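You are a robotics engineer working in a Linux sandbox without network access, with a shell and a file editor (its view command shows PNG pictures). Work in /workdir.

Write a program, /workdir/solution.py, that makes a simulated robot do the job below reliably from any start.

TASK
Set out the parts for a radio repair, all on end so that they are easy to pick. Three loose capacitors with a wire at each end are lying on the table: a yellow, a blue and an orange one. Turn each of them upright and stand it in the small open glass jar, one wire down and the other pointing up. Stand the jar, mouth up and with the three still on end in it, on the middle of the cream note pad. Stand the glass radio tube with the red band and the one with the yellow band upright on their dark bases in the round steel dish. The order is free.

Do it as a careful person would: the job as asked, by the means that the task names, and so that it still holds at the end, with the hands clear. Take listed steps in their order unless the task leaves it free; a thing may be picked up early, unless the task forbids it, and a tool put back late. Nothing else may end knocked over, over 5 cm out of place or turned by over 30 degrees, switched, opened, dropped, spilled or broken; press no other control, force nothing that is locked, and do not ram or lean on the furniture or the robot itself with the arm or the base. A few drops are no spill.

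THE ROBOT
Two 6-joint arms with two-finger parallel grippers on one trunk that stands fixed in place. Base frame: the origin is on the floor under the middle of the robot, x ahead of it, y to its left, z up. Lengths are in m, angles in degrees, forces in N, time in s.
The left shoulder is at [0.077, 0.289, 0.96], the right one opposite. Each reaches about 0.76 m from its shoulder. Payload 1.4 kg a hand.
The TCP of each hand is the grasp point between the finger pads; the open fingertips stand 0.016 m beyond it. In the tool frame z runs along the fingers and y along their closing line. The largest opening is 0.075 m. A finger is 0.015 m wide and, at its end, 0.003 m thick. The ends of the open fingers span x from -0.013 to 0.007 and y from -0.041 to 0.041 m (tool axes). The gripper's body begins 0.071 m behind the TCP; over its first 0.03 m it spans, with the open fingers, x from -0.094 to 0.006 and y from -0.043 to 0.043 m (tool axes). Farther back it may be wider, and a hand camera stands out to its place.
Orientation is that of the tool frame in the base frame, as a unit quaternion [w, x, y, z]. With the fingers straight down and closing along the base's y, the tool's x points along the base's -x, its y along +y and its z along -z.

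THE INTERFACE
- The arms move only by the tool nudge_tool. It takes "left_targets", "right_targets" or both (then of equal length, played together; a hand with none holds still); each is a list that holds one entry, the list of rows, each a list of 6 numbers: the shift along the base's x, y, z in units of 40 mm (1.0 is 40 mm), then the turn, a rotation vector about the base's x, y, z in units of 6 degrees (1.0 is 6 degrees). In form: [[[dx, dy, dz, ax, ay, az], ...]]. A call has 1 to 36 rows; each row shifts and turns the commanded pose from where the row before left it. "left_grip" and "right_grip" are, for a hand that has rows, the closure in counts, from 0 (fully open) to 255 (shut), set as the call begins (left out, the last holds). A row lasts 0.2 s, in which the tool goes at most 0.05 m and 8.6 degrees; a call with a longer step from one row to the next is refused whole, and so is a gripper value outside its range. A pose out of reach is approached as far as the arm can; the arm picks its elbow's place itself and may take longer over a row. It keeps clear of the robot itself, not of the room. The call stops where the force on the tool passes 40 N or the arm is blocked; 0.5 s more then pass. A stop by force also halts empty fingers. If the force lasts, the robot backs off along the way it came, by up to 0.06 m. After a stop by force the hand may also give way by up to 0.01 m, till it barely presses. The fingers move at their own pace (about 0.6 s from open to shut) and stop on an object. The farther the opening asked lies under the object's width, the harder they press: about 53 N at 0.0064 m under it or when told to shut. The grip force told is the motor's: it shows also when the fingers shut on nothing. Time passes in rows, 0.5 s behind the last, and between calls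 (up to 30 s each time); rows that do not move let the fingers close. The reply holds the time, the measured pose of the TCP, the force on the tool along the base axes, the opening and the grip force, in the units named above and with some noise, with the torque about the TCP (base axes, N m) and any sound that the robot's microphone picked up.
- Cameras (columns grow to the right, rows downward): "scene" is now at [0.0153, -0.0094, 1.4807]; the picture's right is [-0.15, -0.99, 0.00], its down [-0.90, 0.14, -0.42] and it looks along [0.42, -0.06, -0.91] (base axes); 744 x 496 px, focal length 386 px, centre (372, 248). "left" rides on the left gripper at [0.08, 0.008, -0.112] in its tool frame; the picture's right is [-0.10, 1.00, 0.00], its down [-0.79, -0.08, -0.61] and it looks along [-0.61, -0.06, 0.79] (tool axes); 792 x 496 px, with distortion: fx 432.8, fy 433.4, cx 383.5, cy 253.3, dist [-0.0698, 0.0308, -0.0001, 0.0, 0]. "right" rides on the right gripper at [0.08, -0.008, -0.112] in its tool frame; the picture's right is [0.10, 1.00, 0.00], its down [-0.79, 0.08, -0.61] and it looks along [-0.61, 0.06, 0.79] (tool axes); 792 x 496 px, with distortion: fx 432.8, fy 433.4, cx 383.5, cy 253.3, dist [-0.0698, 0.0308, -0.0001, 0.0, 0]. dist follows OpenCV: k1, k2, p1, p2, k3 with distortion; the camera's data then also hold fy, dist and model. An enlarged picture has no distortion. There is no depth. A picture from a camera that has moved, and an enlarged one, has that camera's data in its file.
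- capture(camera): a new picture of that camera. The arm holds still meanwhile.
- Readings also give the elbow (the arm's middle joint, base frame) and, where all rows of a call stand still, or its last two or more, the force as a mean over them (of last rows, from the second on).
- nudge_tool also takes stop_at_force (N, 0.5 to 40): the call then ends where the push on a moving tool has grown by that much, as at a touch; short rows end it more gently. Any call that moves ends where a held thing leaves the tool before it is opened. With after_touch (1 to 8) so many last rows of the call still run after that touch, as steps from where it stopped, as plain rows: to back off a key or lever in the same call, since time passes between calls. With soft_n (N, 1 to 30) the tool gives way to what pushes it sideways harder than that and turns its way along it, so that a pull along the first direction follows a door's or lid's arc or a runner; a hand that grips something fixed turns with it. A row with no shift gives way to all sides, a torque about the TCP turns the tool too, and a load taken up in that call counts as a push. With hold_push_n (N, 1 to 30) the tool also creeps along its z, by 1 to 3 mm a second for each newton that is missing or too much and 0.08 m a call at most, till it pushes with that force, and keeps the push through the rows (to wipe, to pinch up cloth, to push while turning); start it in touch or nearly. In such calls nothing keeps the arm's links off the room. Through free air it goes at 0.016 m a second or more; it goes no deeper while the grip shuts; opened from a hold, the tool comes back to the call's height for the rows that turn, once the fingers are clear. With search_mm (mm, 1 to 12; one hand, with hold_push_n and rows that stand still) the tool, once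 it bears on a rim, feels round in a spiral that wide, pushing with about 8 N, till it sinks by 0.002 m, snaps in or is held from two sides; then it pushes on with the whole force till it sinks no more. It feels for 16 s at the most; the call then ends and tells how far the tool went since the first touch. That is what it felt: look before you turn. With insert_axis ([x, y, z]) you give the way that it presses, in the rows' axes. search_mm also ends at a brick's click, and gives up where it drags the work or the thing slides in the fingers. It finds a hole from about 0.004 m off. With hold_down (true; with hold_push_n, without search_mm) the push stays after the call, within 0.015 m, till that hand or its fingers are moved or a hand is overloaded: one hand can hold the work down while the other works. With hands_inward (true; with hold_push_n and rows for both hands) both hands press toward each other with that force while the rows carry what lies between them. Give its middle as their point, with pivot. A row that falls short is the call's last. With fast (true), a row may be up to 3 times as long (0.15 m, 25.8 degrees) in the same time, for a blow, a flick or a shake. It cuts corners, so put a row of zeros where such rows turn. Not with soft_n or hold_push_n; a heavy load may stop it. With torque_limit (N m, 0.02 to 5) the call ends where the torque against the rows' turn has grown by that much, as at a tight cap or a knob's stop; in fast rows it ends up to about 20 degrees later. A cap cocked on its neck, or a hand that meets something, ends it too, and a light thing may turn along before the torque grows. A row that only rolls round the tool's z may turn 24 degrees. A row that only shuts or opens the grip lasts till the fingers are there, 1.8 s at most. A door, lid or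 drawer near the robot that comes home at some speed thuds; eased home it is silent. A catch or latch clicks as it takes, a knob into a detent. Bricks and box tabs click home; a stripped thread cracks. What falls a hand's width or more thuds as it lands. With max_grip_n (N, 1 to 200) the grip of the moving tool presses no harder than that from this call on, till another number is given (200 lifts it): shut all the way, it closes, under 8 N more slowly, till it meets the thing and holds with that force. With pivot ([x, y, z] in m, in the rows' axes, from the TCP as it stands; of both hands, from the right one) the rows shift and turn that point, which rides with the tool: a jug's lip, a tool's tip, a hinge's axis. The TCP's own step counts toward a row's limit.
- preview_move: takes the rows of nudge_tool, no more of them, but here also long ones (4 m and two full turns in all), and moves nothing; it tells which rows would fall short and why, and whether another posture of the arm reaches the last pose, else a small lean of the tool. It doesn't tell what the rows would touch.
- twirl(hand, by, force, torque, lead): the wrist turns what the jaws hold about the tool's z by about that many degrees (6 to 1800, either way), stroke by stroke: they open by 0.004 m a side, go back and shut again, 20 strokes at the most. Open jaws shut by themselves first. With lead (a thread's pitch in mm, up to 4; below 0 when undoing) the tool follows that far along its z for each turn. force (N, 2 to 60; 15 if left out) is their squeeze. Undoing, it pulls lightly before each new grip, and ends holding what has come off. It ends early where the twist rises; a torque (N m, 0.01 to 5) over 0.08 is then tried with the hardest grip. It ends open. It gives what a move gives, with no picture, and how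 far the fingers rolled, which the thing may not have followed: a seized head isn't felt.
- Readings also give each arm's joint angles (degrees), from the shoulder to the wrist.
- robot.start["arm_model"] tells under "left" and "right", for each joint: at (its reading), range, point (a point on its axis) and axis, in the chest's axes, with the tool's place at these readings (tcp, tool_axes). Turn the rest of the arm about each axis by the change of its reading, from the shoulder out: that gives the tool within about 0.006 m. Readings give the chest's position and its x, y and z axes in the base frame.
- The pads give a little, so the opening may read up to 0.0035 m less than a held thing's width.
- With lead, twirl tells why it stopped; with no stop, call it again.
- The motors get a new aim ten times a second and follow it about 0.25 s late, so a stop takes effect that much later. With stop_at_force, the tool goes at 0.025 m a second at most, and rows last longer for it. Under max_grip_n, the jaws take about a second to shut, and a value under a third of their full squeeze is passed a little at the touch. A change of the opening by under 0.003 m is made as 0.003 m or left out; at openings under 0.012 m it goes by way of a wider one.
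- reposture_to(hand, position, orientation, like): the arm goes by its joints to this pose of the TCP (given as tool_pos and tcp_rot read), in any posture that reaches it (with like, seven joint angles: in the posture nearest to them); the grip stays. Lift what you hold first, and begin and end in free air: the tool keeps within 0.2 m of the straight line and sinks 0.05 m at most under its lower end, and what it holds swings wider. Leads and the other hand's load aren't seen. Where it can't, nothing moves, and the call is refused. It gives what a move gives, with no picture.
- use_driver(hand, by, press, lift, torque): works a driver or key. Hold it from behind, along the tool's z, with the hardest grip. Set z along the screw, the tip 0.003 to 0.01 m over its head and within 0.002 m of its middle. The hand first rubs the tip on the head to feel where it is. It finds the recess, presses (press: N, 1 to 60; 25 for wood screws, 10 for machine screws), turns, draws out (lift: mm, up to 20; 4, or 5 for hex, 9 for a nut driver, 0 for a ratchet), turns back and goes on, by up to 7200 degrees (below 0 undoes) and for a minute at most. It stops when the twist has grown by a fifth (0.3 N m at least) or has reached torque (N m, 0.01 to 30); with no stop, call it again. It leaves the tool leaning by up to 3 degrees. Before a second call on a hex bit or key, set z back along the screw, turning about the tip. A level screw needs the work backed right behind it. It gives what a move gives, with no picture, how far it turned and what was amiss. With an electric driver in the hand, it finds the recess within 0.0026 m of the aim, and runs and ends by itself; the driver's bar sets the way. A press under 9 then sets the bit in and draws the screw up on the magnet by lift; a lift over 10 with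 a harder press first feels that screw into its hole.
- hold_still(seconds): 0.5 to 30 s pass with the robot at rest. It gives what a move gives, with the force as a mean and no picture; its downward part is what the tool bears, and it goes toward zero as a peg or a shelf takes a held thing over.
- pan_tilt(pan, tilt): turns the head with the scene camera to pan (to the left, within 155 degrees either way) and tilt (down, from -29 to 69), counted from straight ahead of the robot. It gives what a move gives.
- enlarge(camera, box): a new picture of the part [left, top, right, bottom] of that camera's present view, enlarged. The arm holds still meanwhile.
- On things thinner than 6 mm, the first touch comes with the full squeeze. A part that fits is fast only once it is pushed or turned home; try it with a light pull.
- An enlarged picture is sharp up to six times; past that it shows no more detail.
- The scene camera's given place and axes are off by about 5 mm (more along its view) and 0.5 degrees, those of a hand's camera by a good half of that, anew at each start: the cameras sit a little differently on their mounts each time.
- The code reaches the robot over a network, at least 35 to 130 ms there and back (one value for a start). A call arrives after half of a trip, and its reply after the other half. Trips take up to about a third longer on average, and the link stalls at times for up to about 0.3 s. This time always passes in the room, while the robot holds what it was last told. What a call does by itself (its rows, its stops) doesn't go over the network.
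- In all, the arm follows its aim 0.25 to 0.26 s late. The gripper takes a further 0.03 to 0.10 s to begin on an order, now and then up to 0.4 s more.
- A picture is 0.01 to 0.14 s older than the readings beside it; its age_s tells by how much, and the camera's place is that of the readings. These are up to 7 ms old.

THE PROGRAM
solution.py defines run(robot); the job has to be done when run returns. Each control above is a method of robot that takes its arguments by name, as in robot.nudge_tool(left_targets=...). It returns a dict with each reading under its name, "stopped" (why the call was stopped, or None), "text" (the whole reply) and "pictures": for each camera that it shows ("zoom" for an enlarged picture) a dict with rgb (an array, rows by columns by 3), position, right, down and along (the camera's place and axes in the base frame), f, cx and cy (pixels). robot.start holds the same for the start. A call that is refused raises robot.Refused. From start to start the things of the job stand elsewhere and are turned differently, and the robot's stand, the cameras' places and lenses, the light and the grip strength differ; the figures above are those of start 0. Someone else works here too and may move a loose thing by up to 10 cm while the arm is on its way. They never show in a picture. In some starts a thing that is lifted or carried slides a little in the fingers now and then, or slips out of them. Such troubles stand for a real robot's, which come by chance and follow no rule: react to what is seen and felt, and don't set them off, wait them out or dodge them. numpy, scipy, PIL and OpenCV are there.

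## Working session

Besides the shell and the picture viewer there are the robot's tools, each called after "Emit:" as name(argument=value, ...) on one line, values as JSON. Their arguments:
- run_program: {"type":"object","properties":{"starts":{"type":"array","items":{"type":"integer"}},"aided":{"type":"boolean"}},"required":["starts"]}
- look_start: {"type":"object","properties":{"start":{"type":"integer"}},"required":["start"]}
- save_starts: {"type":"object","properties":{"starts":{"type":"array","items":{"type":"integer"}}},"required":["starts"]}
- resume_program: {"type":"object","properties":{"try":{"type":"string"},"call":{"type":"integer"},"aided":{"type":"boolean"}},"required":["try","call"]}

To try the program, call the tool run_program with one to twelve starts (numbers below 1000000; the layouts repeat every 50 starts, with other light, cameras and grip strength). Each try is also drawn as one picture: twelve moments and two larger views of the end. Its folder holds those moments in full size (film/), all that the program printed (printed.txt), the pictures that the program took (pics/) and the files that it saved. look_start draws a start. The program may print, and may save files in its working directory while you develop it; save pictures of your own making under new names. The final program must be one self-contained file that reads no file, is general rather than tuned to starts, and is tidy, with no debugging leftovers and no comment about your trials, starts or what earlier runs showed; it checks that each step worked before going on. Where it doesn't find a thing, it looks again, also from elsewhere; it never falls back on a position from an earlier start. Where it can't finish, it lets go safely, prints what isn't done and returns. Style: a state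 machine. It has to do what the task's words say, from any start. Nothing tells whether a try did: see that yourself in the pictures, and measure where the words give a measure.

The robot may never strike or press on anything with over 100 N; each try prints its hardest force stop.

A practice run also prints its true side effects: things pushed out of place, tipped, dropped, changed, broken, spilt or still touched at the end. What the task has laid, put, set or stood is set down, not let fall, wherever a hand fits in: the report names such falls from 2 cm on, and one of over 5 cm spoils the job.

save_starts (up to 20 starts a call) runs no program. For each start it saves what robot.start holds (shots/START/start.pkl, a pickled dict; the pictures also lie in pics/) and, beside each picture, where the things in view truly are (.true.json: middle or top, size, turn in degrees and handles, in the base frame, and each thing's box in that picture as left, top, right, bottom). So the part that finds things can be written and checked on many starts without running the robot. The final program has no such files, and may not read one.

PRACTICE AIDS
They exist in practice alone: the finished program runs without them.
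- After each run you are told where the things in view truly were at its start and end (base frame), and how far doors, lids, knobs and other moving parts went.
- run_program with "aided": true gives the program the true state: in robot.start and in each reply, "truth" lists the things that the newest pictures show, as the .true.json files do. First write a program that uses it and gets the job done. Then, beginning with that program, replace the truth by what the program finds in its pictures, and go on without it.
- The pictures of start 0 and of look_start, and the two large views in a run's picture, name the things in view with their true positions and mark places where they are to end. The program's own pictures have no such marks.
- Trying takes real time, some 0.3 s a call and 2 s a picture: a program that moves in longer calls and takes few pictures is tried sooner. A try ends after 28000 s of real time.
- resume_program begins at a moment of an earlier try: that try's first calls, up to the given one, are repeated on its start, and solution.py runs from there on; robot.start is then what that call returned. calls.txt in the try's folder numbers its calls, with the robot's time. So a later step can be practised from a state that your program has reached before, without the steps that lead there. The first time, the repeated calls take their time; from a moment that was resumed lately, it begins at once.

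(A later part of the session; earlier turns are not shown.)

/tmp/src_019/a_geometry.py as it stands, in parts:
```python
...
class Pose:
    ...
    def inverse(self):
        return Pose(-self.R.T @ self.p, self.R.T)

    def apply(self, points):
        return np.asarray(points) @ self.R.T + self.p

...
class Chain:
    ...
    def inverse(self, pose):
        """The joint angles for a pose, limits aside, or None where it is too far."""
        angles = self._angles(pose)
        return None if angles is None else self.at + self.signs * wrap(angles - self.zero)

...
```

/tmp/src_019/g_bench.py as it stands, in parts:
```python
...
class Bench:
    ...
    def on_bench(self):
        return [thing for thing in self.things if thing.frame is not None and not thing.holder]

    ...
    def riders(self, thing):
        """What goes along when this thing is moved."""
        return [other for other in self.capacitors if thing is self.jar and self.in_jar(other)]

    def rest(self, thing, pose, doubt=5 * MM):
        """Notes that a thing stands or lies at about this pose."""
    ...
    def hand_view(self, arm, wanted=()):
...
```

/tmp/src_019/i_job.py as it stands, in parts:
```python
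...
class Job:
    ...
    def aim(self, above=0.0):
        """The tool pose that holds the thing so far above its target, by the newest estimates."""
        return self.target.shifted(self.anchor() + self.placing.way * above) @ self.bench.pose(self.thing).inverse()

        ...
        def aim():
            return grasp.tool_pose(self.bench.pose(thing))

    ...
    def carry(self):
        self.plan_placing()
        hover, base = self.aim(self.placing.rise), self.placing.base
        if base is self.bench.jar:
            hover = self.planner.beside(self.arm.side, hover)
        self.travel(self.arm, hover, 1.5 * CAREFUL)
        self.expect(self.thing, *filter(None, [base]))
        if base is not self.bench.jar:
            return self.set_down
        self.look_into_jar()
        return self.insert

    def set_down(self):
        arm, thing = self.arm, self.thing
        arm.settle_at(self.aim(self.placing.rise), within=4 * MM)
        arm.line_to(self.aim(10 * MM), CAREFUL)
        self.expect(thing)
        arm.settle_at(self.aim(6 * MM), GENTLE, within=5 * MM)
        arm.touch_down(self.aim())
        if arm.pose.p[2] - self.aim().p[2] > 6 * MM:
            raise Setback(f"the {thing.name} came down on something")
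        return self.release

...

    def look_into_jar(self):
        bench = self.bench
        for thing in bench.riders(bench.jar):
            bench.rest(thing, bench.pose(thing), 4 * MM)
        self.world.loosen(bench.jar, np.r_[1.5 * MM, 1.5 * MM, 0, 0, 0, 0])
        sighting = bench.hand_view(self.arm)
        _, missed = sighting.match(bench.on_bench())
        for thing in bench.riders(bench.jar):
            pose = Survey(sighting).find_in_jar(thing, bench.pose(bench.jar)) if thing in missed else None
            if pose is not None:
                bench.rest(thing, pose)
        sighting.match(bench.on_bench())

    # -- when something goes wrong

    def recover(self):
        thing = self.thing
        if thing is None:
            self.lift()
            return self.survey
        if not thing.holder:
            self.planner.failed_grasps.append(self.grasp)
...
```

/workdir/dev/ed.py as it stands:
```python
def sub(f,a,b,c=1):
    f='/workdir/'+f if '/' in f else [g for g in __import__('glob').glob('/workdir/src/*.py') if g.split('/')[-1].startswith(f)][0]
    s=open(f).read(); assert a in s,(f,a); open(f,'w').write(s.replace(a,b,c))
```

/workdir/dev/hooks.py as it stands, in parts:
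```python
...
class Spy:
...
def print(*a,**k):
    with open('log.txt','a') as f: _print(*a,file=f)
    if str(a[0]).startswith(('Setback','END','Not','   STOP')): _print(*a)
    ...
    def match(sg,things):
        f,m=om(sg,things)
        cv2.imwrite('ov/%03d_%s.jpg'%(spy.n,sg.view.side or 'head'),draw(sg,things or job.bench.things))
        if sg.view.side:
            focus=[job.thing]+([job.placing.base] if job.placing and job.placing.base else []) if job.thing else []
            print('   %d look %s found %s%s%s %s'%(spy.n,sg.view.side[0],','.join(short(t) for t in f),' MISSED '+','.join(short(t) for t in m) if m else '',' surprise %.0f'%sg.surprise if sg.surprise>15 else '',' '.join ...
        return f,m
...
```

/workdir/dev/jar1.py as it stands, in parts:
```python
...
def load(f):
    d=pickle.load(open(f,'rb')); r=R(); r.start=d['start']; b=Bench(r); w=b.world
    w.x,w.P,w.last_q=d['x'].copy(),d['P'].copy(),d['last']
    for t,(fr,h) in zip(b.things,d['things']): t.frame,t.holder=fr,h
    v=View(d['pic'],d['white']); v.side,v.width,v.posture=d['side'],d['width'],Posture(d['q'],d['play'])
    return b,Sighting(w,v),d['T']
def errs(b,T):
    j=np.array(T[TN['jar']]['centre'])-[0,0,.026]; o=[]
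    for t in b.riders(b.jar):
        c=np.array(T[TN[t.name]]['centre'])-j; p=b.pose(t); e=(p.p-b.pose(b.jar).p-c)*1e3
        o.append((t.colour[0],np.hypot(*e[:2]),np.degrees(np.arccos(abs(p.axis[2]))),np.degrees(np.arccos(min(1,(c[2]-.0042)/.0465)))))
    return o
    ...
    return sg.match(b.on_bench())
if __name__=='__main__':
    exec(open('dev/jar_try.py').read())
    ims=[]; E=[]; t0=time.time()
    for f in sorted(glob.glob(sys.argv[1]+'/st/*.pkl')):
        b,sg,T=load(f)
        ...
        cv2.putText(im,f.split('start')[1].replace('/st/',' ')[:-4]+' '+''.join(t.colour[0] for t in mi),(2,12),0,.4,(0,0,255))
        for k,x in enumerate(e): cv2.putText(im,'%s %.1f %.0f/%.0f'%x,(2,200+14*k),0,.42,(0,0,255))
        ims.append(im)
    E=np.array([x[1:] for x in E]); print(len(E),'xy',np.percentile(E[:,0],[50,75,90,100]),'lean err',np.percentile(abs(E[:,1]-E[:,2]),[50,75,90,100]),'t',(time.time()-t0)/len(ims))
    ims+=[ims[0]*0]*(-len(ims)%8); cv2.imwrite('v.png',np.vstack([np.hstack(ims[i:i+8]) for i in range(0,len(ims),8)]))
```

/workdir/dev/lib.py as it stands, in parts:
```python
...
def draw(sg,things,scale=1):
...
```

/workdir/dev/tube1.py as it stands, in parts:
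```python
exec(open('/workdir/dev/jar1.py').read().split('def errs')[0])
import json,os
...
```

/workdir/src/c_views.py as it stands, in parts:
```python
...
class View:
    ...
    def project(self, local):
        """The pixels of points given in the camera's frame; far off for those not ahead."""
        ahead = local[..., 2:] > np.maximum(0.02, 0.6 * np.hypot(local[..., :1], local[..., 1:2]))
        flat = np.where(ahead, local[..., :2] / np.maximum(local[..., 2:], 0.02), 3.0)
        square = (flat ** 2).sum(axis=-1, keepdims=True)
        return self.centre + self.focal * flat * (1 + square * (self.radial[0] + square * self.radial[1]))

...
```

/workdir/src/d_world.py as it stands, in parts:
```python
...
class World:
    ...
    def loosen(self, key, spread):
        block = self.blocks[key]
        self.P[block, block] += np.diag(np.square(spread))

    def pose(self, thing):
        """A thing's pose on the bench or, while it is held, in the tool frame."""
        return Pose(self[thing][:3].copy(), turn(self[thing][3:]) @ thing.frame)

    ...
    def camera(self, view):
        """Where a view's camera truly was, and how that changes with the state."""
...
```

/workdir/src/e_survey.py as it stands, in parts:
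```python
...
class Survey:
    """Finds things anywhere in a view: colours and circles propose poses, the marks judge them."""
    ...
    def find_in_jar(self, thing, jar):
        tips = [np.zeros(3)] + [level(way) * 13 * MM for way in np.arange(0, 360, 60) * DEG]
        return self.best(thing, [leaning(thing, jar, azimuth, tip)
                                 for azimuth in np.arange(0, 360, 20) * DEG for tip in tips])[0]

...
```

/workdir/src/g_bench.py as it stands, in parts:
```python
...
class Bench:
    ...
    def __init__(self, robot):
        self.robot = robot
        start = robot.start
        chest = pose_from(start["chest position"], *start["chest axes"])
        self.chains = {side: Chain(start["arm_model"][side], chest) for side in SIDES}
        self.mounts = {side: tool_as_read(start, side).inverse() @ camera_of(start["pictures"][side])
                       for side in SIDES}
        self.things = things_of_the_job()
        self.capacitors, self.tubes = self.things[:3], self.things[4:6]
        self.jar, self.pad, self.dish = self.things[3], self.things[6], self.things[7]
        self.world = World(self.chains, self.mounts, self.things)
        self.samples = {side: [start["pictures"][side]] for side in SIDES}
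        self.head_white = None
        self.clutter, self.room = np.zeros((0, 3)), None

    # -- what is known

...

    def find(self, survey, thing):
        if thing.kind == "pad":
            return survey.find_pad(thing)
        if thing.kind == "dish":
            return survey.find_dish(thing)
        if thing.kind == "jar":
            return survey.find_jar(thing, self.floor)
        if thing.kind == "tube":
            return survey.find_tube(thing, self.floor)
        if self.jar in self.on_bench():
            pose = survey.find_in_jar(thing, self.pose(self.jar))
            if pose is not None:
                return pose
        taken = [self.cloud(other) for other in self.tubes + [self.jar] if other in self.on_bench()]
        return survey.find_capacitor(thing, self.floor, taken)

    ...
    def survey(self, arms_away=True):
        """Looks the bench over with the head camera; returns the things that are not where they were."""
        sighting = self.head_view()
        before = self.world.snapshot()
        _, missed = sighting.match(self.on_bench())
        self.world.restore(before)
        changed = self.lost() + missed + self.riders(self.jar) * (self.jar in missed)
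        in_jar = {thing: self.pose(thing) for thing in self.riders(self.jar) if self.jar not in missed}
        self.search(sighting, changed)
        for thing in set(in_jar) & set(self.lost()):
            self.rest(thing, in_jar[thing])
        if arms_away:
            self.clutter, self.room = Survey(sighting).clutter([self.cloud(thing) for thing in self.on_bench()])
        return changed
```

```bash
cd /workdir && export OMP_NUM_THREADS=1 OPENBLAS_NUM_THREADS=1; cat > dev/jar2.py <<'E'
exec(open('/workdir/dev/jar1.py').read().split("if __name__")[0])
exec(open('dev/jar_try.py').read())
E=[];t0=time.time();ims=[];n=0
for f in sorted(sum([glob.glob(a+'/st/*.pkl') for a in sys.argv[2:]],[])):
    b,sg,T=load(f)
    if not b.riders(b.jar): continue
    n+=1; fo,mi=globals()[sys.argv[1]](b,sg); e=errs(b,T); E+=[x[1:]+(t in mi,t in fo) for x,t in zip(e,b.riders(b.jar))]
    if set(mi)&set(b.capacitors) or max(x[1] for x in e)>5:
        c=sg.view.project(sg.camera.inverse().apply(b.pose(b.jar).p+UP*.05)).astype(int); im=draw(sg,b.riders(b.jar)+[b.jar],2)
        im=cv2.getRectSubPix(im,(240,240),(float(c[0]*2),float(c[1]*2)))
        cv2.putText(im,f.split('start')[1].replace('/st/',' ')[:-4]+' '+''.join(t.name[0] for t in mi),(2,12),0,.4,(0,0,255))
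        for k,x in enumerate(e): cv2.putText(im,'%s %.1f %.0f/%.0f'%x,(2,200+14*k),0,.42,(0,0,255))
        ims.append(im)
E=np.array(E,float); print(len(E),'missed',E[:,3].sum(),'found',E[:,4].sum(),'xy',np.percentile(E[:,0],[50,75,90,97,100]),'lean err',np.percentile(abs(E[:,1]-E[:,2]),[50,75,90,100]),'t',(time.time()-t0)/n)
ims=ims[:28]; ims+=[ims[0]*0]*(-len(ims)%7); cv2.imwrite('v.png',np.vstack([np.hstack(ims[i:i+7]) for i in range(0,len(ims),7)]))
E
python dev/jar2.py now runs/017* runs/018*
```

```text
144 missed 3.0 found 136.0 xy [ 1.   2.   3.   5.7 11.9] lean err [ 3.6  7.4 12.8 25.4] t 0.2336989849805832
```

View /workdir/v.png

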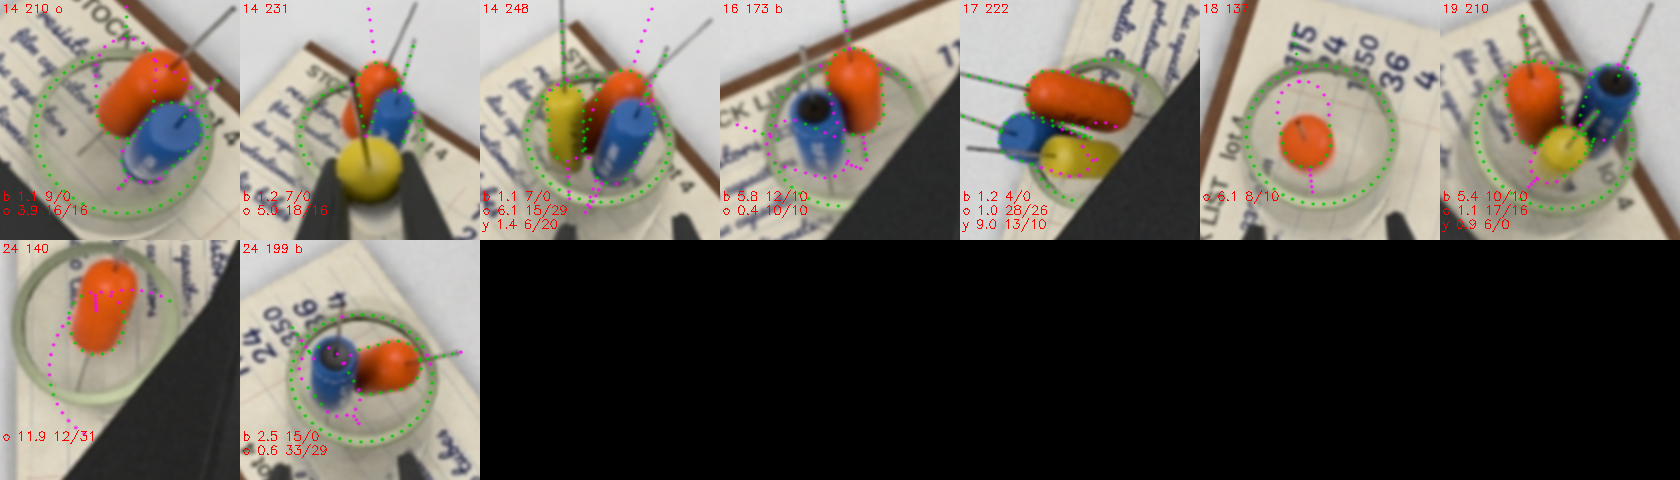

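```bash
cd /workdir && cat > /tmp/e.py <<'E'
exec(open('dev/ed.py').read())
sub('g','''        self.clutter, self.room = np.zeros((0, 3)), None
''','''        self.clutter, self.room = np.zeros((0, 3)), None
        self.missed_in_jar = []
''')
sub('g','''        """Looks the bench over with the head camera; returns the things that are not where they were."""
''','''        """Looks the bench over with the head camera; returns the things that are not where they were.

        The capacitors in the jar may hide each other, so one is given up only if a hand missed it, too.
        """
''')
sub('g','''        in_jar = {thing: self.pose(thing) for thing in self.riders(self.jar) if self.jar not in missed}
''','''        in_jar = {thing: self.pose(thing) for thing in self.riders(self.jar)
                  if self.jar not in missed and thing not in self.missed_in_jar}
''')
s=open('src/i_job.py').read()
a=s.index('    def look_into_jar'); b=s.index('    # -- when something goes wrong')
s=s[:a]+s[b:]
s=s.replace('self.look_into_jar()','self.bench.look_into_jar(self.arm)',1).replace('self.look_into_jar()','bench.look_into_jar(arm)',1)
open('src/i_job.py','w').write(s)
sub('g','''    def find(self, survey, thing):''','''    def look_into_jar(self, arm):
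        """Finds anew how the capacitors lean in the jar, which shifts whenever one of them is touched."""
        for thing in self.riders(self.jar):
            self.rest(thing, self.pose(thing), 4 * MM)
        self.world.loosen(self.jar, np.r_[3 * MM, 3 * MM, 0, 0, 0, 0])
        sighting = self.hand_view(arm)
        _, missed = sighting.match(self.on_bench())
        for thing in self.riders(self.jar):
            pose = Survey(sighting).find_in_jar(thing, self.pose(self.jar)) if thing in missed else None
            if pose is not None:
                self.rest(thing, pose)
        _, self.missed_in_jar = sighting.match(self.on_bench())

    def find(self, survey, thing):''')
sub('i','self.aim().p[2] > 6 * MM:','self.aim().p[2] > (6 + self.failed_placings) * MM:')
E
python /tmp/e.py; echo "tube jar" > dev/mode.txt; grep -n "look_into_jar" src/*.py dev/hooks.py | cut -c1-140
```

```text
src/g_bench.py:102:    def look_into_jar(self, arm):
src/i_job.py:243:        self.bench.look_into_jar(self.arm)
src/i_job.py:297:        bench.look_into_jar(arm)
dev/hooks.py:65:        if sys._getframe(1).f_code.co_name=='look_into_jar':
```

Emit:
run_program(starts=[54,56,58,63,78,79], aided=true)

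```text
start 54: the program ran to its end; ended at 457 s after 234 calls; force stops 0; side effects: nut jar tipped; tube tipped; tube was dropped, not set down; six-volt radio tube was let fall 10 cm into its place; picture: runs/020_start54/film.png
truly, at the start (base frame, m): electrolytic capacitor middle [0.383, 0.038, 0.766], turned -160.0 degrees; nut jar top [0.574, 0.095, 0.764], turned 74.0 degrees; dipped film capacitor middle [0.353, -0.096, 0.767], turned 86.0 degrees; polyester capacitor middle [0.449, 0.156, 0.765], turned 177.0 degrees; small glass jar middle [0.574, 0.095, 0.786], turned 74.0 degrees; stock list pad middle [0.492, 0.326, 0.762], turned -107.0 degrees; six-volt radio tube middle [0.578, -0.123, 0.802], turned 7.0 degrees; dish top [0.402, -0.352, 0.774], turned -179.0 degrees; four-volt radio tube middle [0.514, -0.221, 0.807], turned -50.0 degrees; steel parts dish middle [0.402, -0.352, 0.781], turned -179.0 degrees; old paper capacitor middle [0.635, -0.235, 0.768], turned -80.0 degrees; large carbon resistor middle [0.635, 0.0, 0.764], turned -82.0 degrees; film resistor middle [0.685, -0.035, 0.764], turned -102.0 degrees; tester test key middle [0.741, -0.234, 0.8], slid to -0.0 (shut 0.0, open 0.002); tester range dial middle [0.743, -0.284, 0.808], turned to 0.0 degrees (shut 0.0, open 120.0); sponge middle [0.55, -0.54, 0.776]
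truly, at the end (base frame, m): electrolytic capacitor middle [0.383, 0.038, 0.766], turned -160.0 degrees; nut jar top [0.644, 0.116, 0.787], turned 57.0 degrees; dipped film capacitor middle [0.353, -0.096, 0.767], turned 86.0 degrees; polyester capacitor middle [0.449, 0.156, 0.765], turned 177.0 degrees; small glass jar middle [0.664, 0.106, 0.784], turned 57.0 degrees; stock list pad middle [0.492, 0.326, 0.762], turned -107.0 degrees; six-volt radio tube middle [0.636, -0.087, 0.776], turned -47.0 degrees; dish top [0.402, -0.352, 0.774], turned -179.0 degrees; four-volt radio tube middle [0.43, -0.356, 0.821], turned -75.0 degrees; steel parts dish middle [0.402, -0.352, 0.781], turned -179.0 degrees; sponge middle [0.55, -0.54, 0.776]
truly, parts that move: tester test key slides from 0 (shut) to 2 (open) mm: -0 at the start, -0 to -0 on the way, -0 at the end; tester range dial turns from 0 (shut) to 120 (open) degrees: 0 at the start, 0 to 0 on the way, 0 at the end; left sprung contact slides from 0 (shut) to 1 (open) mm: -0 at the start, -0 to -0 on the way, -0 at the end; parts scale tare button slides from 0 (shut) to 2 (open) mm: -0 at the start, -0 to -0 on the way, -0 at the end; right sprung contact slides from 0 (shut) to 1 (open) mm: -0 at the start, -0 to -0 on the way, -0 at the end
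Not a fault: test lets go of tube with the red band at [ 578.  -124.7  849.8] call 46
Setback: test drop.
Setback: the jar is not seen where it should be.
Not a fault: test lets go of jar at [611.9 146.  792.1] call 99
Setback: test drop.
Not done: the tube with the red band is not in its place.
Not done: the jar is not in its place.
Not done: the orange capacitor is not in its place.
Not done: the blue capacitor is not in its place.
Not done: the yellow capacitor is not in its place.
END jar-pad [ 172 -220   22] caps [-311 -202    9]/0 [-281  -68    8]/0 [-215   50    7]/0 tubes [234 265  -5]/90 [28 -4 40]/0
END calls 234 t 456.8 real 572 {'pan_tilt': 1, 'nudge_tool': 440, 'enlarge': 16, 'capture': 75}

start 56: the program ran to its end; ended at 614 s after 306 calls; force stops 0; side effects: tube tipped; tube was dropped, not set down; six-volt radio tube was let fall 6 cm into its place; picture: runs/020_start56/film.png
truly, at the start (base frame, m): electrolytic capacitor middle [0.453, 0.254, 0.766], turned -104.0 degrees; nut jar top [0.362, 0.074, 0.764], turned -16.0 degrees; dipped film capacitor middle [0.377, -0.076, 0.767], turned 35.0 degrees; polyester capacitor middle [0.517, 0.052, 0.765], turned -111.0 degrees; small glass jar middle [0.362, 0.074, 0.786], turned -16.0 degrees; stock list pad middle [0.433, 0.401, 0.762], turned -136.0 degrees; six-volt radio tube middle [0.469, -0.075, 0.802], turned -7.0 degrees; dish top [0.433, -0.326, 0.774], turned -113.0 degrees; four-volt radio tube middle [0.541, -0.164, 0.807], turned 23.0 degrees; steel parts dish middle [0.433, -0.326, 0.781], turned -113.0 degrees; jar lid middle [0.62, 0.35, 0.766], turned -90.0 degrees
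truly, at the end (base frame, m): electrolytic capacitor middle [0.437, 0.326, 0.809], turned 136.0 degrees; nut jar top [0.427, 0.324, 0.767], turned 27.0 degrees; dipped film capacitor middle [0.427, 0.316, 0.808], turned -48.0 degrees; polyester capacitor middle [0.443, 0.311, 0.814], turned 133.0 degrees; small glass jar middle [0.43, 0.321, 0.789], turned 27.0 degrees; stock list pad middle [0.434, 0.403, 0.762], turned -136.0 degrees; six-volt radio tube middle [0.491, -0.259, 0.776], turned 64.0 degrees; dish top [0.433, -0.326, 0.774], turned -113.0 degrees; four-volt radio tube middle [0.459, -0.327, 0.821], turned 36.0 degrees; steel parts dish middle [0.433, -0.326, 0.781], turned -113.0 degrees; sponge middle [0.55, -0.49, 0.776]
truly, parts that move: tester test key slides from 0 (shut) to 2 (open) mm: -0 at the start, -0 to -0 on the way, -0 at the end; tester range dial turns from 0 (shut) to 120 (open) degrees: 0 at the start, 0 to 0 on the way, 0 at the end; parts scale tare button slides from 0 (shut) to 2 (open) mm: -0 at the start, -0 to -0 on the way, -0 at the end; left sprung contact slides from 0 (shut) to 1 (open) mm: -0 at the start, -0 to -0 on the way, -0 at the end
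Not a fault: test lets go of tube with the red band at [ 475.5 -236.3  822.1] call 48
Setback: test drop.
Setback: the jar is not seen where it should be.
Not a fault: test lets go of jar at [437.3 333.2 784.9] call 98
Setback: test drop.
Setback: the jar is not seen where it should be.
Setback: the yellow capacitor met something on its way into the jar.
Setback: the yellow capacitor met something on its way into the jar.
Setback: the jar is not seen where it should be.
Setback: the left arm fell short of its aim.
Setback: the jar is not seen where it should be.
Not done: the tube with the red band is not in its place.
Not done: the jar is not in its place.
END jar-pad [ -4 -82  27] caps [-3 -5 45]/106 [ 7  5 46]/105 [ 13 -10  51]/94 tubes [58 67 -5]/90 [26 -1 40]/0
END calls 306 t 614.1 real 864 {'pan_tilt': 1, 'nudge_tool': 711, 'enlarge': 21, 'capture': 80}

start 58: the program ran to its end; ended at 511 s after 260 calls; force stops 0; side effects: nut jar tipped; picture: runs/020_start58/film.png
truly, at the start (base frame, m): electrolytic capacitor middle [0.423, 0.176, 0.766], turned -144.0 degrees; nut jar top [0.379, 0.047, 0.764], turned -82.0 degrees; dipped film capacitor middle [0.397, -0.073, 0.767], turned -52.0 degrees; polyester capacitor middle [0.597, 0.127, 0.765], turned 78.0 degrees; small glass jar middle [0.379, 0.047, 0.786], turned -82.0 degrees; stock list pad middle [0.407, 0.314, 0.762], turned -78.0 degrees; six-volt radio tube middle [0.591, -0.057, 0.802], turned -63.0 degrees; dish top [0.418, -0.265, 0.774], turned 165.0 degrees; four-volt radio tube middle [0.56, -0.244, 0.807], turned -108.0 degrees; steel parts dish middle [0.418, -0.265, 0.781], turned 165.0 degrees; old paper capacitor middle [0.635, -0.185, 0.768], turned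 -80.0 degrees; large carbon resistor middle [0.635, 0.05, 0.764], turned -82.0 degrees; jar lid middle [0.62, 0.35, 0.766], turned -90.0 degrees
truly, at the end (base frame, m): electrolytic capacitor middle [0.423, 0.176, 0.766], turned -144.0 degrees; nut jar top [0.505, 0.125, 0.785], turned -140.0 degrees; dipped film capacitor middle [0.397, -0.073, 0.767], turned -52.0 degrees; polyester capacitor middle [0.597, 0.127, 0.765], turned 78.0 degrees; small glass jar middle [0.519, 0.108, 0.784], turned -140.0 degrees; stock list pad middle [0.407, 0.314, 0.762], turned -78.0 degrees; six-volt radio tube middle [0.439, -0.26, 0.816], turned 43.0 degrees; dish top [0.418, -0.265, 0.774], turned 165.0 degrees; four-volt radio tube middle [0.401, -0.28, 0.821], turned -53.0 degrees; steel parts dish middle [0.418, -0.265, 0.781], turned 165.0 degrees; sponge middle [0.55, -0.49, 0.776]
truly, parts that move: tester test key slides from 0 (shut) to 2 (open) mm: -0 at the start, -0 to -0 on the way, -0 at the end; tester range dial turns from 0 (shut) to 120 (open) degrees: 0 at the start, 0 to 0 on the way, 0 at the end; parts scale tare button slides from 0 (shut) to 2 (open) mm: -0 at the start, -0 to -0 on the way, -0 at the end; left sprung contact slides from 0 (shut) to 1 (open) mm: -0 at the start, -0 to -0 on the way, -0 at the end; right sprung contact slides from 0 (shut) to 1 (open) mm: -0 at the start, -0 to -0 on the way, -0 at the end
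Not a fault: test lets go of tube with the red band at [ 553.7 -203.1  837.3] call 46
Setback: test drop.
Setback: the jar is not seen where it should be.
Not a fault: test lets go of jar at [483.9 149.  796.2] call 125
Setback: test drop.
Not done: the jar is not in its place.
Not done: the orange capacitor is not in its place.
Not done: the blue capacitor is not in its place.
Not done: the yellow capacitor is not in its place.
END jar-pad [ 112 -206   22] caps [-122 -181    9]/0 [-96  68   8]/0 [78 19  7]/0 tubes [21  5 35]/0 [-17 -15  40]/0
END calls 260 t 511.0 real 639 {'pan_tilt': 1, 'nudge_tool': 497, 'enlarge': 18, 'capture': 78}

start 63: the program ran to its end; ended at 472 s after 236 calls; force stops 0; side effects: tube tipped; tube was dropped, not set down; six-volt radio tube was let fall 7 cm into its place; picture: runs/020_start63/film.png
truly, at the start (base frame, m): electrolytic capacitor middle [0.505, 0.085, 0.766], turned 50.0 degrees; nut jar top [0.531, -0.057, 0.764], turned -178.0 degrees; dipped film capacitor middle [0.416, -0.124, 0.767], turned -87.0 degrees; polyester capacitor middle [0.635, 0.147, 0.765], turned 95.0 degrees; small glass jar middle [0.531, -0.057, 0.786], turned -178.0 degrees; stock list pad middle [0.484, 0.338, 0.762], turned -17.0 degrees; six-volt radio tube middle [0.611, -0.132, 0.802], turned 159.0 degrees; steel parts dish middle [0.472, -0.286, 0.781], turned 160.0 degrees
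truly, at the end (base frame, m): electrolytic capacitor middle [0.49, 0.349, 0.815], turned -142.0 degrees; nut jar top [0.485, 0.34, 0.768], turned -141.0 degrees; dipped film capacitor middle [0.487, 0.332, 0.814], turned 103.0 degrees; polyester capacitor middle [0.475, 0.341, 0.81], turned -109.0 degrees; small glass jar middle [0.485, 0.34, 0.79], turned -141.0 degrees; stock list pad middle [0.484, 0.338, 0.762], turned -17.0 degrees; six-volt radio tube middle [0.571, -0.255, 0.776], turned -141.0 degrees; dish top [0.472, -0.286, 0.774], turned 160.0 degrees; four-volt radio tube middle [0.501, -0.283, 0.821], turned -22.0 degrees; steel parts dish middle [0.472, -0.286, 0.781], turned 160.0 degrees; sponge middle [0.6, -0.54, 0.776]
truly, parts that move: tester test key slides from 0 (shut) to 2 (open) mm: -0 at the start, -0 to -0 on the way, -0 at the end; tester range dial turns from 0 (shut) to 120 (open) degrees: 0 at the start, 0 to 0 on the way, 0 at the end; parts scale tare button slides from 0 (shut) to 2 (open) mm: -0 at the start, -0 to -0 on the way, -0 at the end
Not a fault: test lets go of tube with the red band at [ 570.2 -194.   824.5] call 46
Setback: test drop.
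Not a fault: test lets go of jar at [552.1  95.3 787.7] call 89
Setback: test drop.
Not done: the tube with the red band is not in its place.
END jar-pad [ 1  2 28] caps [ 2 -8 50]/102 [ 5  9 51]/89 [-10   1  46]/73 tubes [99 31 -5]/90 [29  3 40]/0
END calls 236 t 472.1 real 659 {'pan_tilt': 1, 'nudge_tool': 539, 'enlarge': 13, 'capture': 72}

start 78: the program ran to its end; ended at 531 s after 278 calls; force stops 0; side effects: none; picture: runs/020_start78/film.png
truly, at the start (base frame, m): electrolytic capacitor middle [0.383, 0.043, 0.766], turned -42.0 degrees; nut jar top [0.495, 0.021, 0.764], turned -34.0 degrees; dipped film capacitor middle [0.358, -0.113, 0.767], turned -94.0 degrees; polyester capacitor middle [0.531, 0.103, 0.765], turned -144.0 degrees; small glass jar middle [0.495, 0.021, 0.786], turned -34.0 degrees; stock list pad middle [0.528, 0.263, 0.762], turned 176.0 degrees; six-volt radio tube middle [0.577, 0.004, 0.802], turned -72.0 degrees; dish top [0.493, -0.318, 0.774], turned -70.0 degrees; four-volt radio tube middle [0.468, -0.108, 0.807], turned 65.0 degrees; jar lid middle [0.62, 0.35, 0.766], turned -90.0 degrees; steel parts dish middle [0.493, -0.318, 0.781], turned -70.0 degrees
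truly, at the end (base frame, m): electrolytic capacitor middle [0.538, 0.259, 0.814], turned 114.0 degrees; nut jar top [0.53, 0.264, 0.768], turned 17.0 degrees; dipped film capacitor middle [0.524, 0.269, 0.81], turned 35.0 degrees; polyester capacitor middle [0.526, 0.254, 0.814], turned -108.0 degrees; small glass jar middle [0.53, 0.264, 0.79], turned 17.0 degrees; stock list pad middle [0.528, 0.263, 0.762], turned 176.0 degrees; six-volt radio tube middle [0.52, -0.316, 0.816], turned 180.0 degrees; dish top [0.493, -0.318, 0.774], turned -70.0 degrees; four-volt radio tube middle [0.477, -0.342, 0.821], turned 71.0 degrees; sponge middle [0.55, -0.49, 0.776]; steel parts dish middle [0.493, -0.318, 0.781], turned -70.0 degrees; unsealed disc pouch middle [0.51, -0.78, 0.764], turned -96.0 degrees
truly, parts that move: tester test key slides from 0 (shut) to 2 (open) mm: -0 at the start, -0 to -0 on the way, -0 at the end; tester range dial turns from 0 (shut) to 120 (open) degrees: 0 at the start, 0 to 0 on the way, 0 at the end; parts scale tare button slides from 0 (shut) to 2 (open) mm: -0 at the start, -0 to -0 on the way, -0 at the end; left sprung contact slides from 0 (shut) to 1 (open) mm: -0 at the start, -0 to -0 on the way, -0 at the end; top steel drawer chest drawer slides from 0 (shut) to 315 (open) mm: 0 at the start, 0 to 0 on the way, 0 at the end; second steel drawer chest drawer slides from 0 (shut) to 315 (open) mm: 0 at the start, 0 to 0 on the way, 0 at the end
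Not a fault: test lets go of tube with the red band at [ 584.  -154.2  815.1] call 46
Setback: test drop.
Not a fault: test lets go of jar at [517.5 152.3 803.2] call 140
Setback: test drop.
END jar-pad [ 2  1 28] caps [-6  5 46]/114 [ 8 -5 50]/101 [ -4 -10  50]/99 tubes [27  2 35]/0 [-16 -24  40]/0
END calls 278 t 531.2 real 745 {'pan_tilt': 1, 'nudge_tool': 599, 'enlarge': 18, 'capture': 89}

start 79: the program ran to its end; ended at 497 s after 257 calls; force stops 0; side effects: nut jar tipped; picture: runs/020_start79/film.png
truly, at the start (base frame, m): electrolytic capacitor middle [0.375, -0.074, 0.766], turned 162.0 degrees; nut jar top [0.473, -0.124, 0.764], turned 166.0 degrees; dipped film capacitor middle [0.395, -0.221, 0.767], turned -169.0 degrees; polyester capacitor middle [0.537, -0.04, 0.765], turned 95.0 degrees; small glass jar middle [0.473, -0.124, 0.786], turned 166.0 degrees; stock list pad middle [0.5, 0.224, 0.762], turned 155.0 degrees; six-volt radio tube middle [0.53, -0.21, 0.802], turned 148.0 degrees; dish top [0.466, -0.434, 0.774], turned 96.0 degrees; four-volt radio tube middle [0.477, -0.302, 0.807], turned 165.0 degrees; steel parts dish middle [0.466, -0.434, 0.781], turned 96.0 degrees; old paper capacitor middle [0.635, -0.285, 0.768], turned -80.0 degrees; sponge middle [0.55, -0.59, 0.776]; large carbon resistor middle [0.635, -0.05, 0.764], turned -82.0 degrees; tester test key middle [0.741, -0.284, 0.8], slid to -0.0 (shut 0.0, open 0.002); tester range dial middle [0.743, -0.334, 0.808], turned to 0.0 degrees (shut 0.0, open 120.0)
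truly, at the end (base frame, m): electrolytic capacitor middle [0.375, -0.074, 0.766], turned 162.0 degrees; nut jar top [0.451, 0.067, 0.785], turned -108.0 degrees; dipped film capacitor middle [0.395, -0.221, 0.767], turned -169.0 degrees; polyester capacitor middle [0.537, -0.04, 0.765], turned 95.0 degrees; small glass jar middle [0.43, 0.074, 0.784], turned -108.0 degrees; stock list pad middle [0.5, 0.224, 0.762], turned 155.0 degrees; six-volt radio tube middle [0.496, -0.44, 0.816], turned 121.0 degrees; dish top [0.466, -0.434, 0.774], turned 96.0 degrees; four-volt radio tube middle [0.46, -0.454, 0.821], turned 30.0 degrees; steel parts dish middle [0.466, -0.434, 0.781], turned 96.0 degrees; sponge middle [0.55, -0.59, 0.776]
truly, parts that move: tester test key slides from 0 (shut) to 2 (open) mm: -0 at the start, -0 to -0 on the way, -0 at the end; tester range dial turns from 0 (shut) to 120 (open) degrees: 0 at the start, 0 to 0 on the way, 0 at the end; parts scale tare button slides from 0 (shut) to 2 (open) mm: -0 at the start, -0 to -0 on the way, -0 at the end; left sprung contact slides from 0 (shut) to 1 (open) mm: -0 at the start, -0 to -0 on the way, -0 at the end
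Not a fault: test lets go of tube with the yellow band at [ 491.9 -324.9  818.7] call 70
Setback: test drop.
Not a fault: test lets go of jar at [479.8  46.6 806.1] call 122
Setback: test drop.
Not done: the jar is not in its place.
Not done: the orange capacitor is not in its place.
Not done: the blue capacitor is not in its place.
Not done: the yellow capacitor is not in its place.
END jar-pad [ -70 -150   22] caps [ -35 -295    9]/0 [ -55 -148    8]/0 [ 107 -114    7]/0 tubes [30 -6 35]/0 [ -6 -20  40]/0
END calls 257 t 496.7 real 646 {'pan_tilt': 1, 'nudge_tool': 507, 'enlarge': 15, 'capture': 78}
```

```bash
cd /workdir && sed -n '/approach jar/,$p' runs/020_start56/log.txt | grep -v "feel" | cut -c1-130 | awk 'NR<42 || !/ look /' | head -110; for s in 54 58; do grep -B4 -A5 "jar is not seen" runs/020_start$s/log.txt | cut -c1-130; done;  for s in 54 63; do grep -A7 "lets go of tube" runs/020_start$s/log.txt | cut -c1-130; done
```

```text
77 t=166 approach jar left direct h-35 t30 l0
   80 look l found cB,cO,cY,jar jar(7.3 5.6 -0.6) dish(8.2 3.8 0.1)
   82 look l found  MISSED jar jar(-30.7 -73.4 -0.6) dish(8.2 3.8 0.1)
Setback: the jar is not seen where it should be.
82 t=177 recover
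82 t=177 withdraw
   86 survey changed ['jar'] lost [] jar(6.6 5.9 -0.0)
86 t=184 approach jar left direct h-22 t30 l0
   89 look l found cB,cO,cY,jar,tR,tY,dish jar(6.8 6.4 -0.1) dish(8.3 3.8 0.0)
   91 look l found cB,cO,cY,jar,tR jar(7.0 6.7 -0.2) dish(8.2 3.8 0.0)
91 t=194 take
   93 look l found cB,cY,jar,tR jar(7.3 6.6 -0.4) dish(8.2 3.8 0.0)
   96 look l found cB,tR,jar jar(9.0 7.2 -0.6 tilt 1/0) dish(8.3 3.8 0.0)
96 t=202 carry w 46.9
     plan note pad h16 az0 rise20 s1.7
Not a fault: test lets go of jar at [437.3 333.2 784.9] call 98
Setback: test drop.
99 t=211 recover
100 t=215 put_back
     touch 101 [ 1.7  0.2 -0.3]
101 t=216 withdraw
   106 survey changed ['jar'] lost ['jar'] 
106 t=224 search
   109 look r found tR,tY,dish 
   109 look r found tR,tY,dish 
   113 look l found pad 
   113 look l found jar,pad 
114 t=246 approach jar left direct h-10 t30 l0
   117 look l found cB,cY,pad MISSED jar jar(9.9 7.0 -4.3) pad(5.5 8.7 0.1)
Setback: the jar is not seen where it should be.
117 t=251 recover
117 t=251 withdraw
   121 survey changed [] lost [] 
121 t=257 approach cO left direct h0 t40 l-8
   124 look l found cO,cY,tR cO(8.2 3.9 0.6) pad(5.5 8.8 0.1)
   126 look l found cB,cO,pad MISSED jar cO(8.3 4.0 0.7) pad(5.8 8.5 0.1)
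126 t=275 take
   128 look l found cB,cO,jar,pad cO(8.3 4.0 0.7) pad(5.8 8.3 0.1)
     touch 132 [ 1.  -2.1  3.1]
   135 look l found cB,pad,cO MISSED jar cO(9.6 4.8 1.3 tilt 90/6) pad(5.8 8.3 0.1)
135 t=289 carry w 13.2
     plan jar h-72 az-100 rise66 s3.6
139 t=299 insert
     plan jar h-72 az-100 rise66 s3.6
151 t=315 release
   158 survey changed [] lost [] 
158 t=327 approach cB left direct h180 t35 l0
163 t=337 take
     touch 167 [0.2 1.6 0.7]
170 t=348 carry w 11.1
     plan jar h-80 az20 rise60 s1.5
174 t=358 insert
     plan jar h-80 az20 rise60 s1.6
186 t=375 release
   193 survey changed [] lost [] 
193 t=387 approach cY left direct h0 t40 l8
198 t=402 take
     touch 204 [ 1.2 -0.8  2.5]
207 t=415 carry w 9.3
     plan jar h-61 az100 rise64 s1.0
212 t=434 insert
     plan jar h-59 az120 rise64 s0.8
223 t=450 ease_past_rim
Setback: the yellow capacitor met something on its way into the jar.
228 t=458 recover
229 t=460 look_anew
   234 survey changed [] lost [] 
234 t=474 carry w 9.2
     plan jar h72 az120 rise58 s0.3
238 t=486 insert
     plan jar h72 az120 rise58 s0.1
247 t=500 ease_past_rim
252 t=508 ease_past_rim
Setback: the yellow capacitor met something on its way into the jar.
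255 t=513 recover
256 t=515 look_anew
   261 survey changed [] lost [] 
261 t=530 carry w 9.2
     plan jar h80 az-40 rise60 s0.7
265 t=544 insert
     plan jar h80 az-40 rise62 s-0.0
279 t=563 release
   286 survey changed [] lost [] 
286 t=578 approach jar left direct h49 t48 l0
Setback: the jar is not seen where it should be.
289 t=586 recover
289 t=586 withdraw
   293 survey changed [] lost [] 
293 t=591 approach jar left direct h19 t48 l0
Setback: the left arm fell short of its aim.
295 t=597 recover
295 t=597 withdraw
   299 survey changed [] lost [] 
299 t=602 approach jar left direct h49 t48 l0
Setback: the jar is not seen where it should be.
302 t=608 recover
302 t=608 withdraw
   306 survey changed [] lost [] 
306 t=614 finish
Not done: the tube with the red band is not in its place.
Not done: the jar is not in its place.
END jar-pad [ -4 -82  27] caps [-3 -5 45]/106 [ 7  5 46]/105 [ 13 -10  51]/94 tubes [58 67 -5]/90 [26 -1 40]/0
END calls 306 t 614.1 real 864 {'pan_tilt': 1, 'nudge_tool': 711, 'enlarge': 21, 'capture': 80}
   77 survey changed [] lost [] 
77 t=164 approach jar left direct h-22 t30 l0
   80 look l found jar,tR jar(-1.0 1.7 -0.5) dish(-1.3 -3.7 -0.0)
   82 look l found tR MISSED jar jar(-50.9 -30.4 -0.5) dish
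Setback: the jar is not seen where it should be.
82 t=174 recover
82 t=174 withdraw
   86 survey changed ['jar'] lost [] jar(-0.9 2.0 -0.0)
86 t=182 approach jar left direct h-17 t30 l0
   89 look l found jar,tR jar(-0.8 2.4 -0.0) dish(-1.3 -3.7 -0.0)
   102 survey changed [] lost [] 
102 t=215 approach jar left direct h-39 t30 l0
   105 look l found cB,cO,cY,jar,tY jar(5.5 -5.5 -0.7) dish(5.4 -6.3 -0.1)
   107 look l found cY MISSED jar jar(-58.5 68.5 -0.7) dish(5.4 -6.3 -0.1)
Setback: the jar is not seen where it should be.
107 t=225 recover
107 t=225 withdraw
   111 survey changed ['jar'] lost [] jar(5.1 -5.5 -0.0)
111 t=232 approach jar left direct h-56 t30 l0
   114 look l found cO,cY,jar,dish jar(5.3 -5.2 -0.1) dish(5.3 -6.2 -0.1)
Not a fault: test lets go of tube with the red band at [ 578.  -124.7  849.8] call 46
Setback: test drop.
47 t=111 recover
48 t=117 withdraw
   53 survey changed ['tR'] lost [] tR(0.6 -0.3 0.1)
53 t=125 approach tY right direct h10 t30 l0
   56 look r found jar,tR,tY tY(-0.5 -2.2 0.0) dish(-0.8 -3.4 -0.0)
   58 look r found tY tY(-0.5 -2.2 0.0) dish(-0.8 -3.4 -0.0)
Not a fault: test lets go of tube with the red band at [ 570.2 -194.   824.5] call 46
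Setback: test drop.
47 t=110 recover
48 t=116 withdraw
   53 survey changed ['tR'] lost [] tR(-11.6 3.6 0.3)
53 t=124 approach tY right direct h-3 t30 l0
   56 look r found tR,tY tY(-10.7 2.8 0.0) dish(-12.7 3.8 0.0)
   58 look r found tR,tY tY(-10.9 2.9 0.1) dish(-12.7 3.9 0.0)
```

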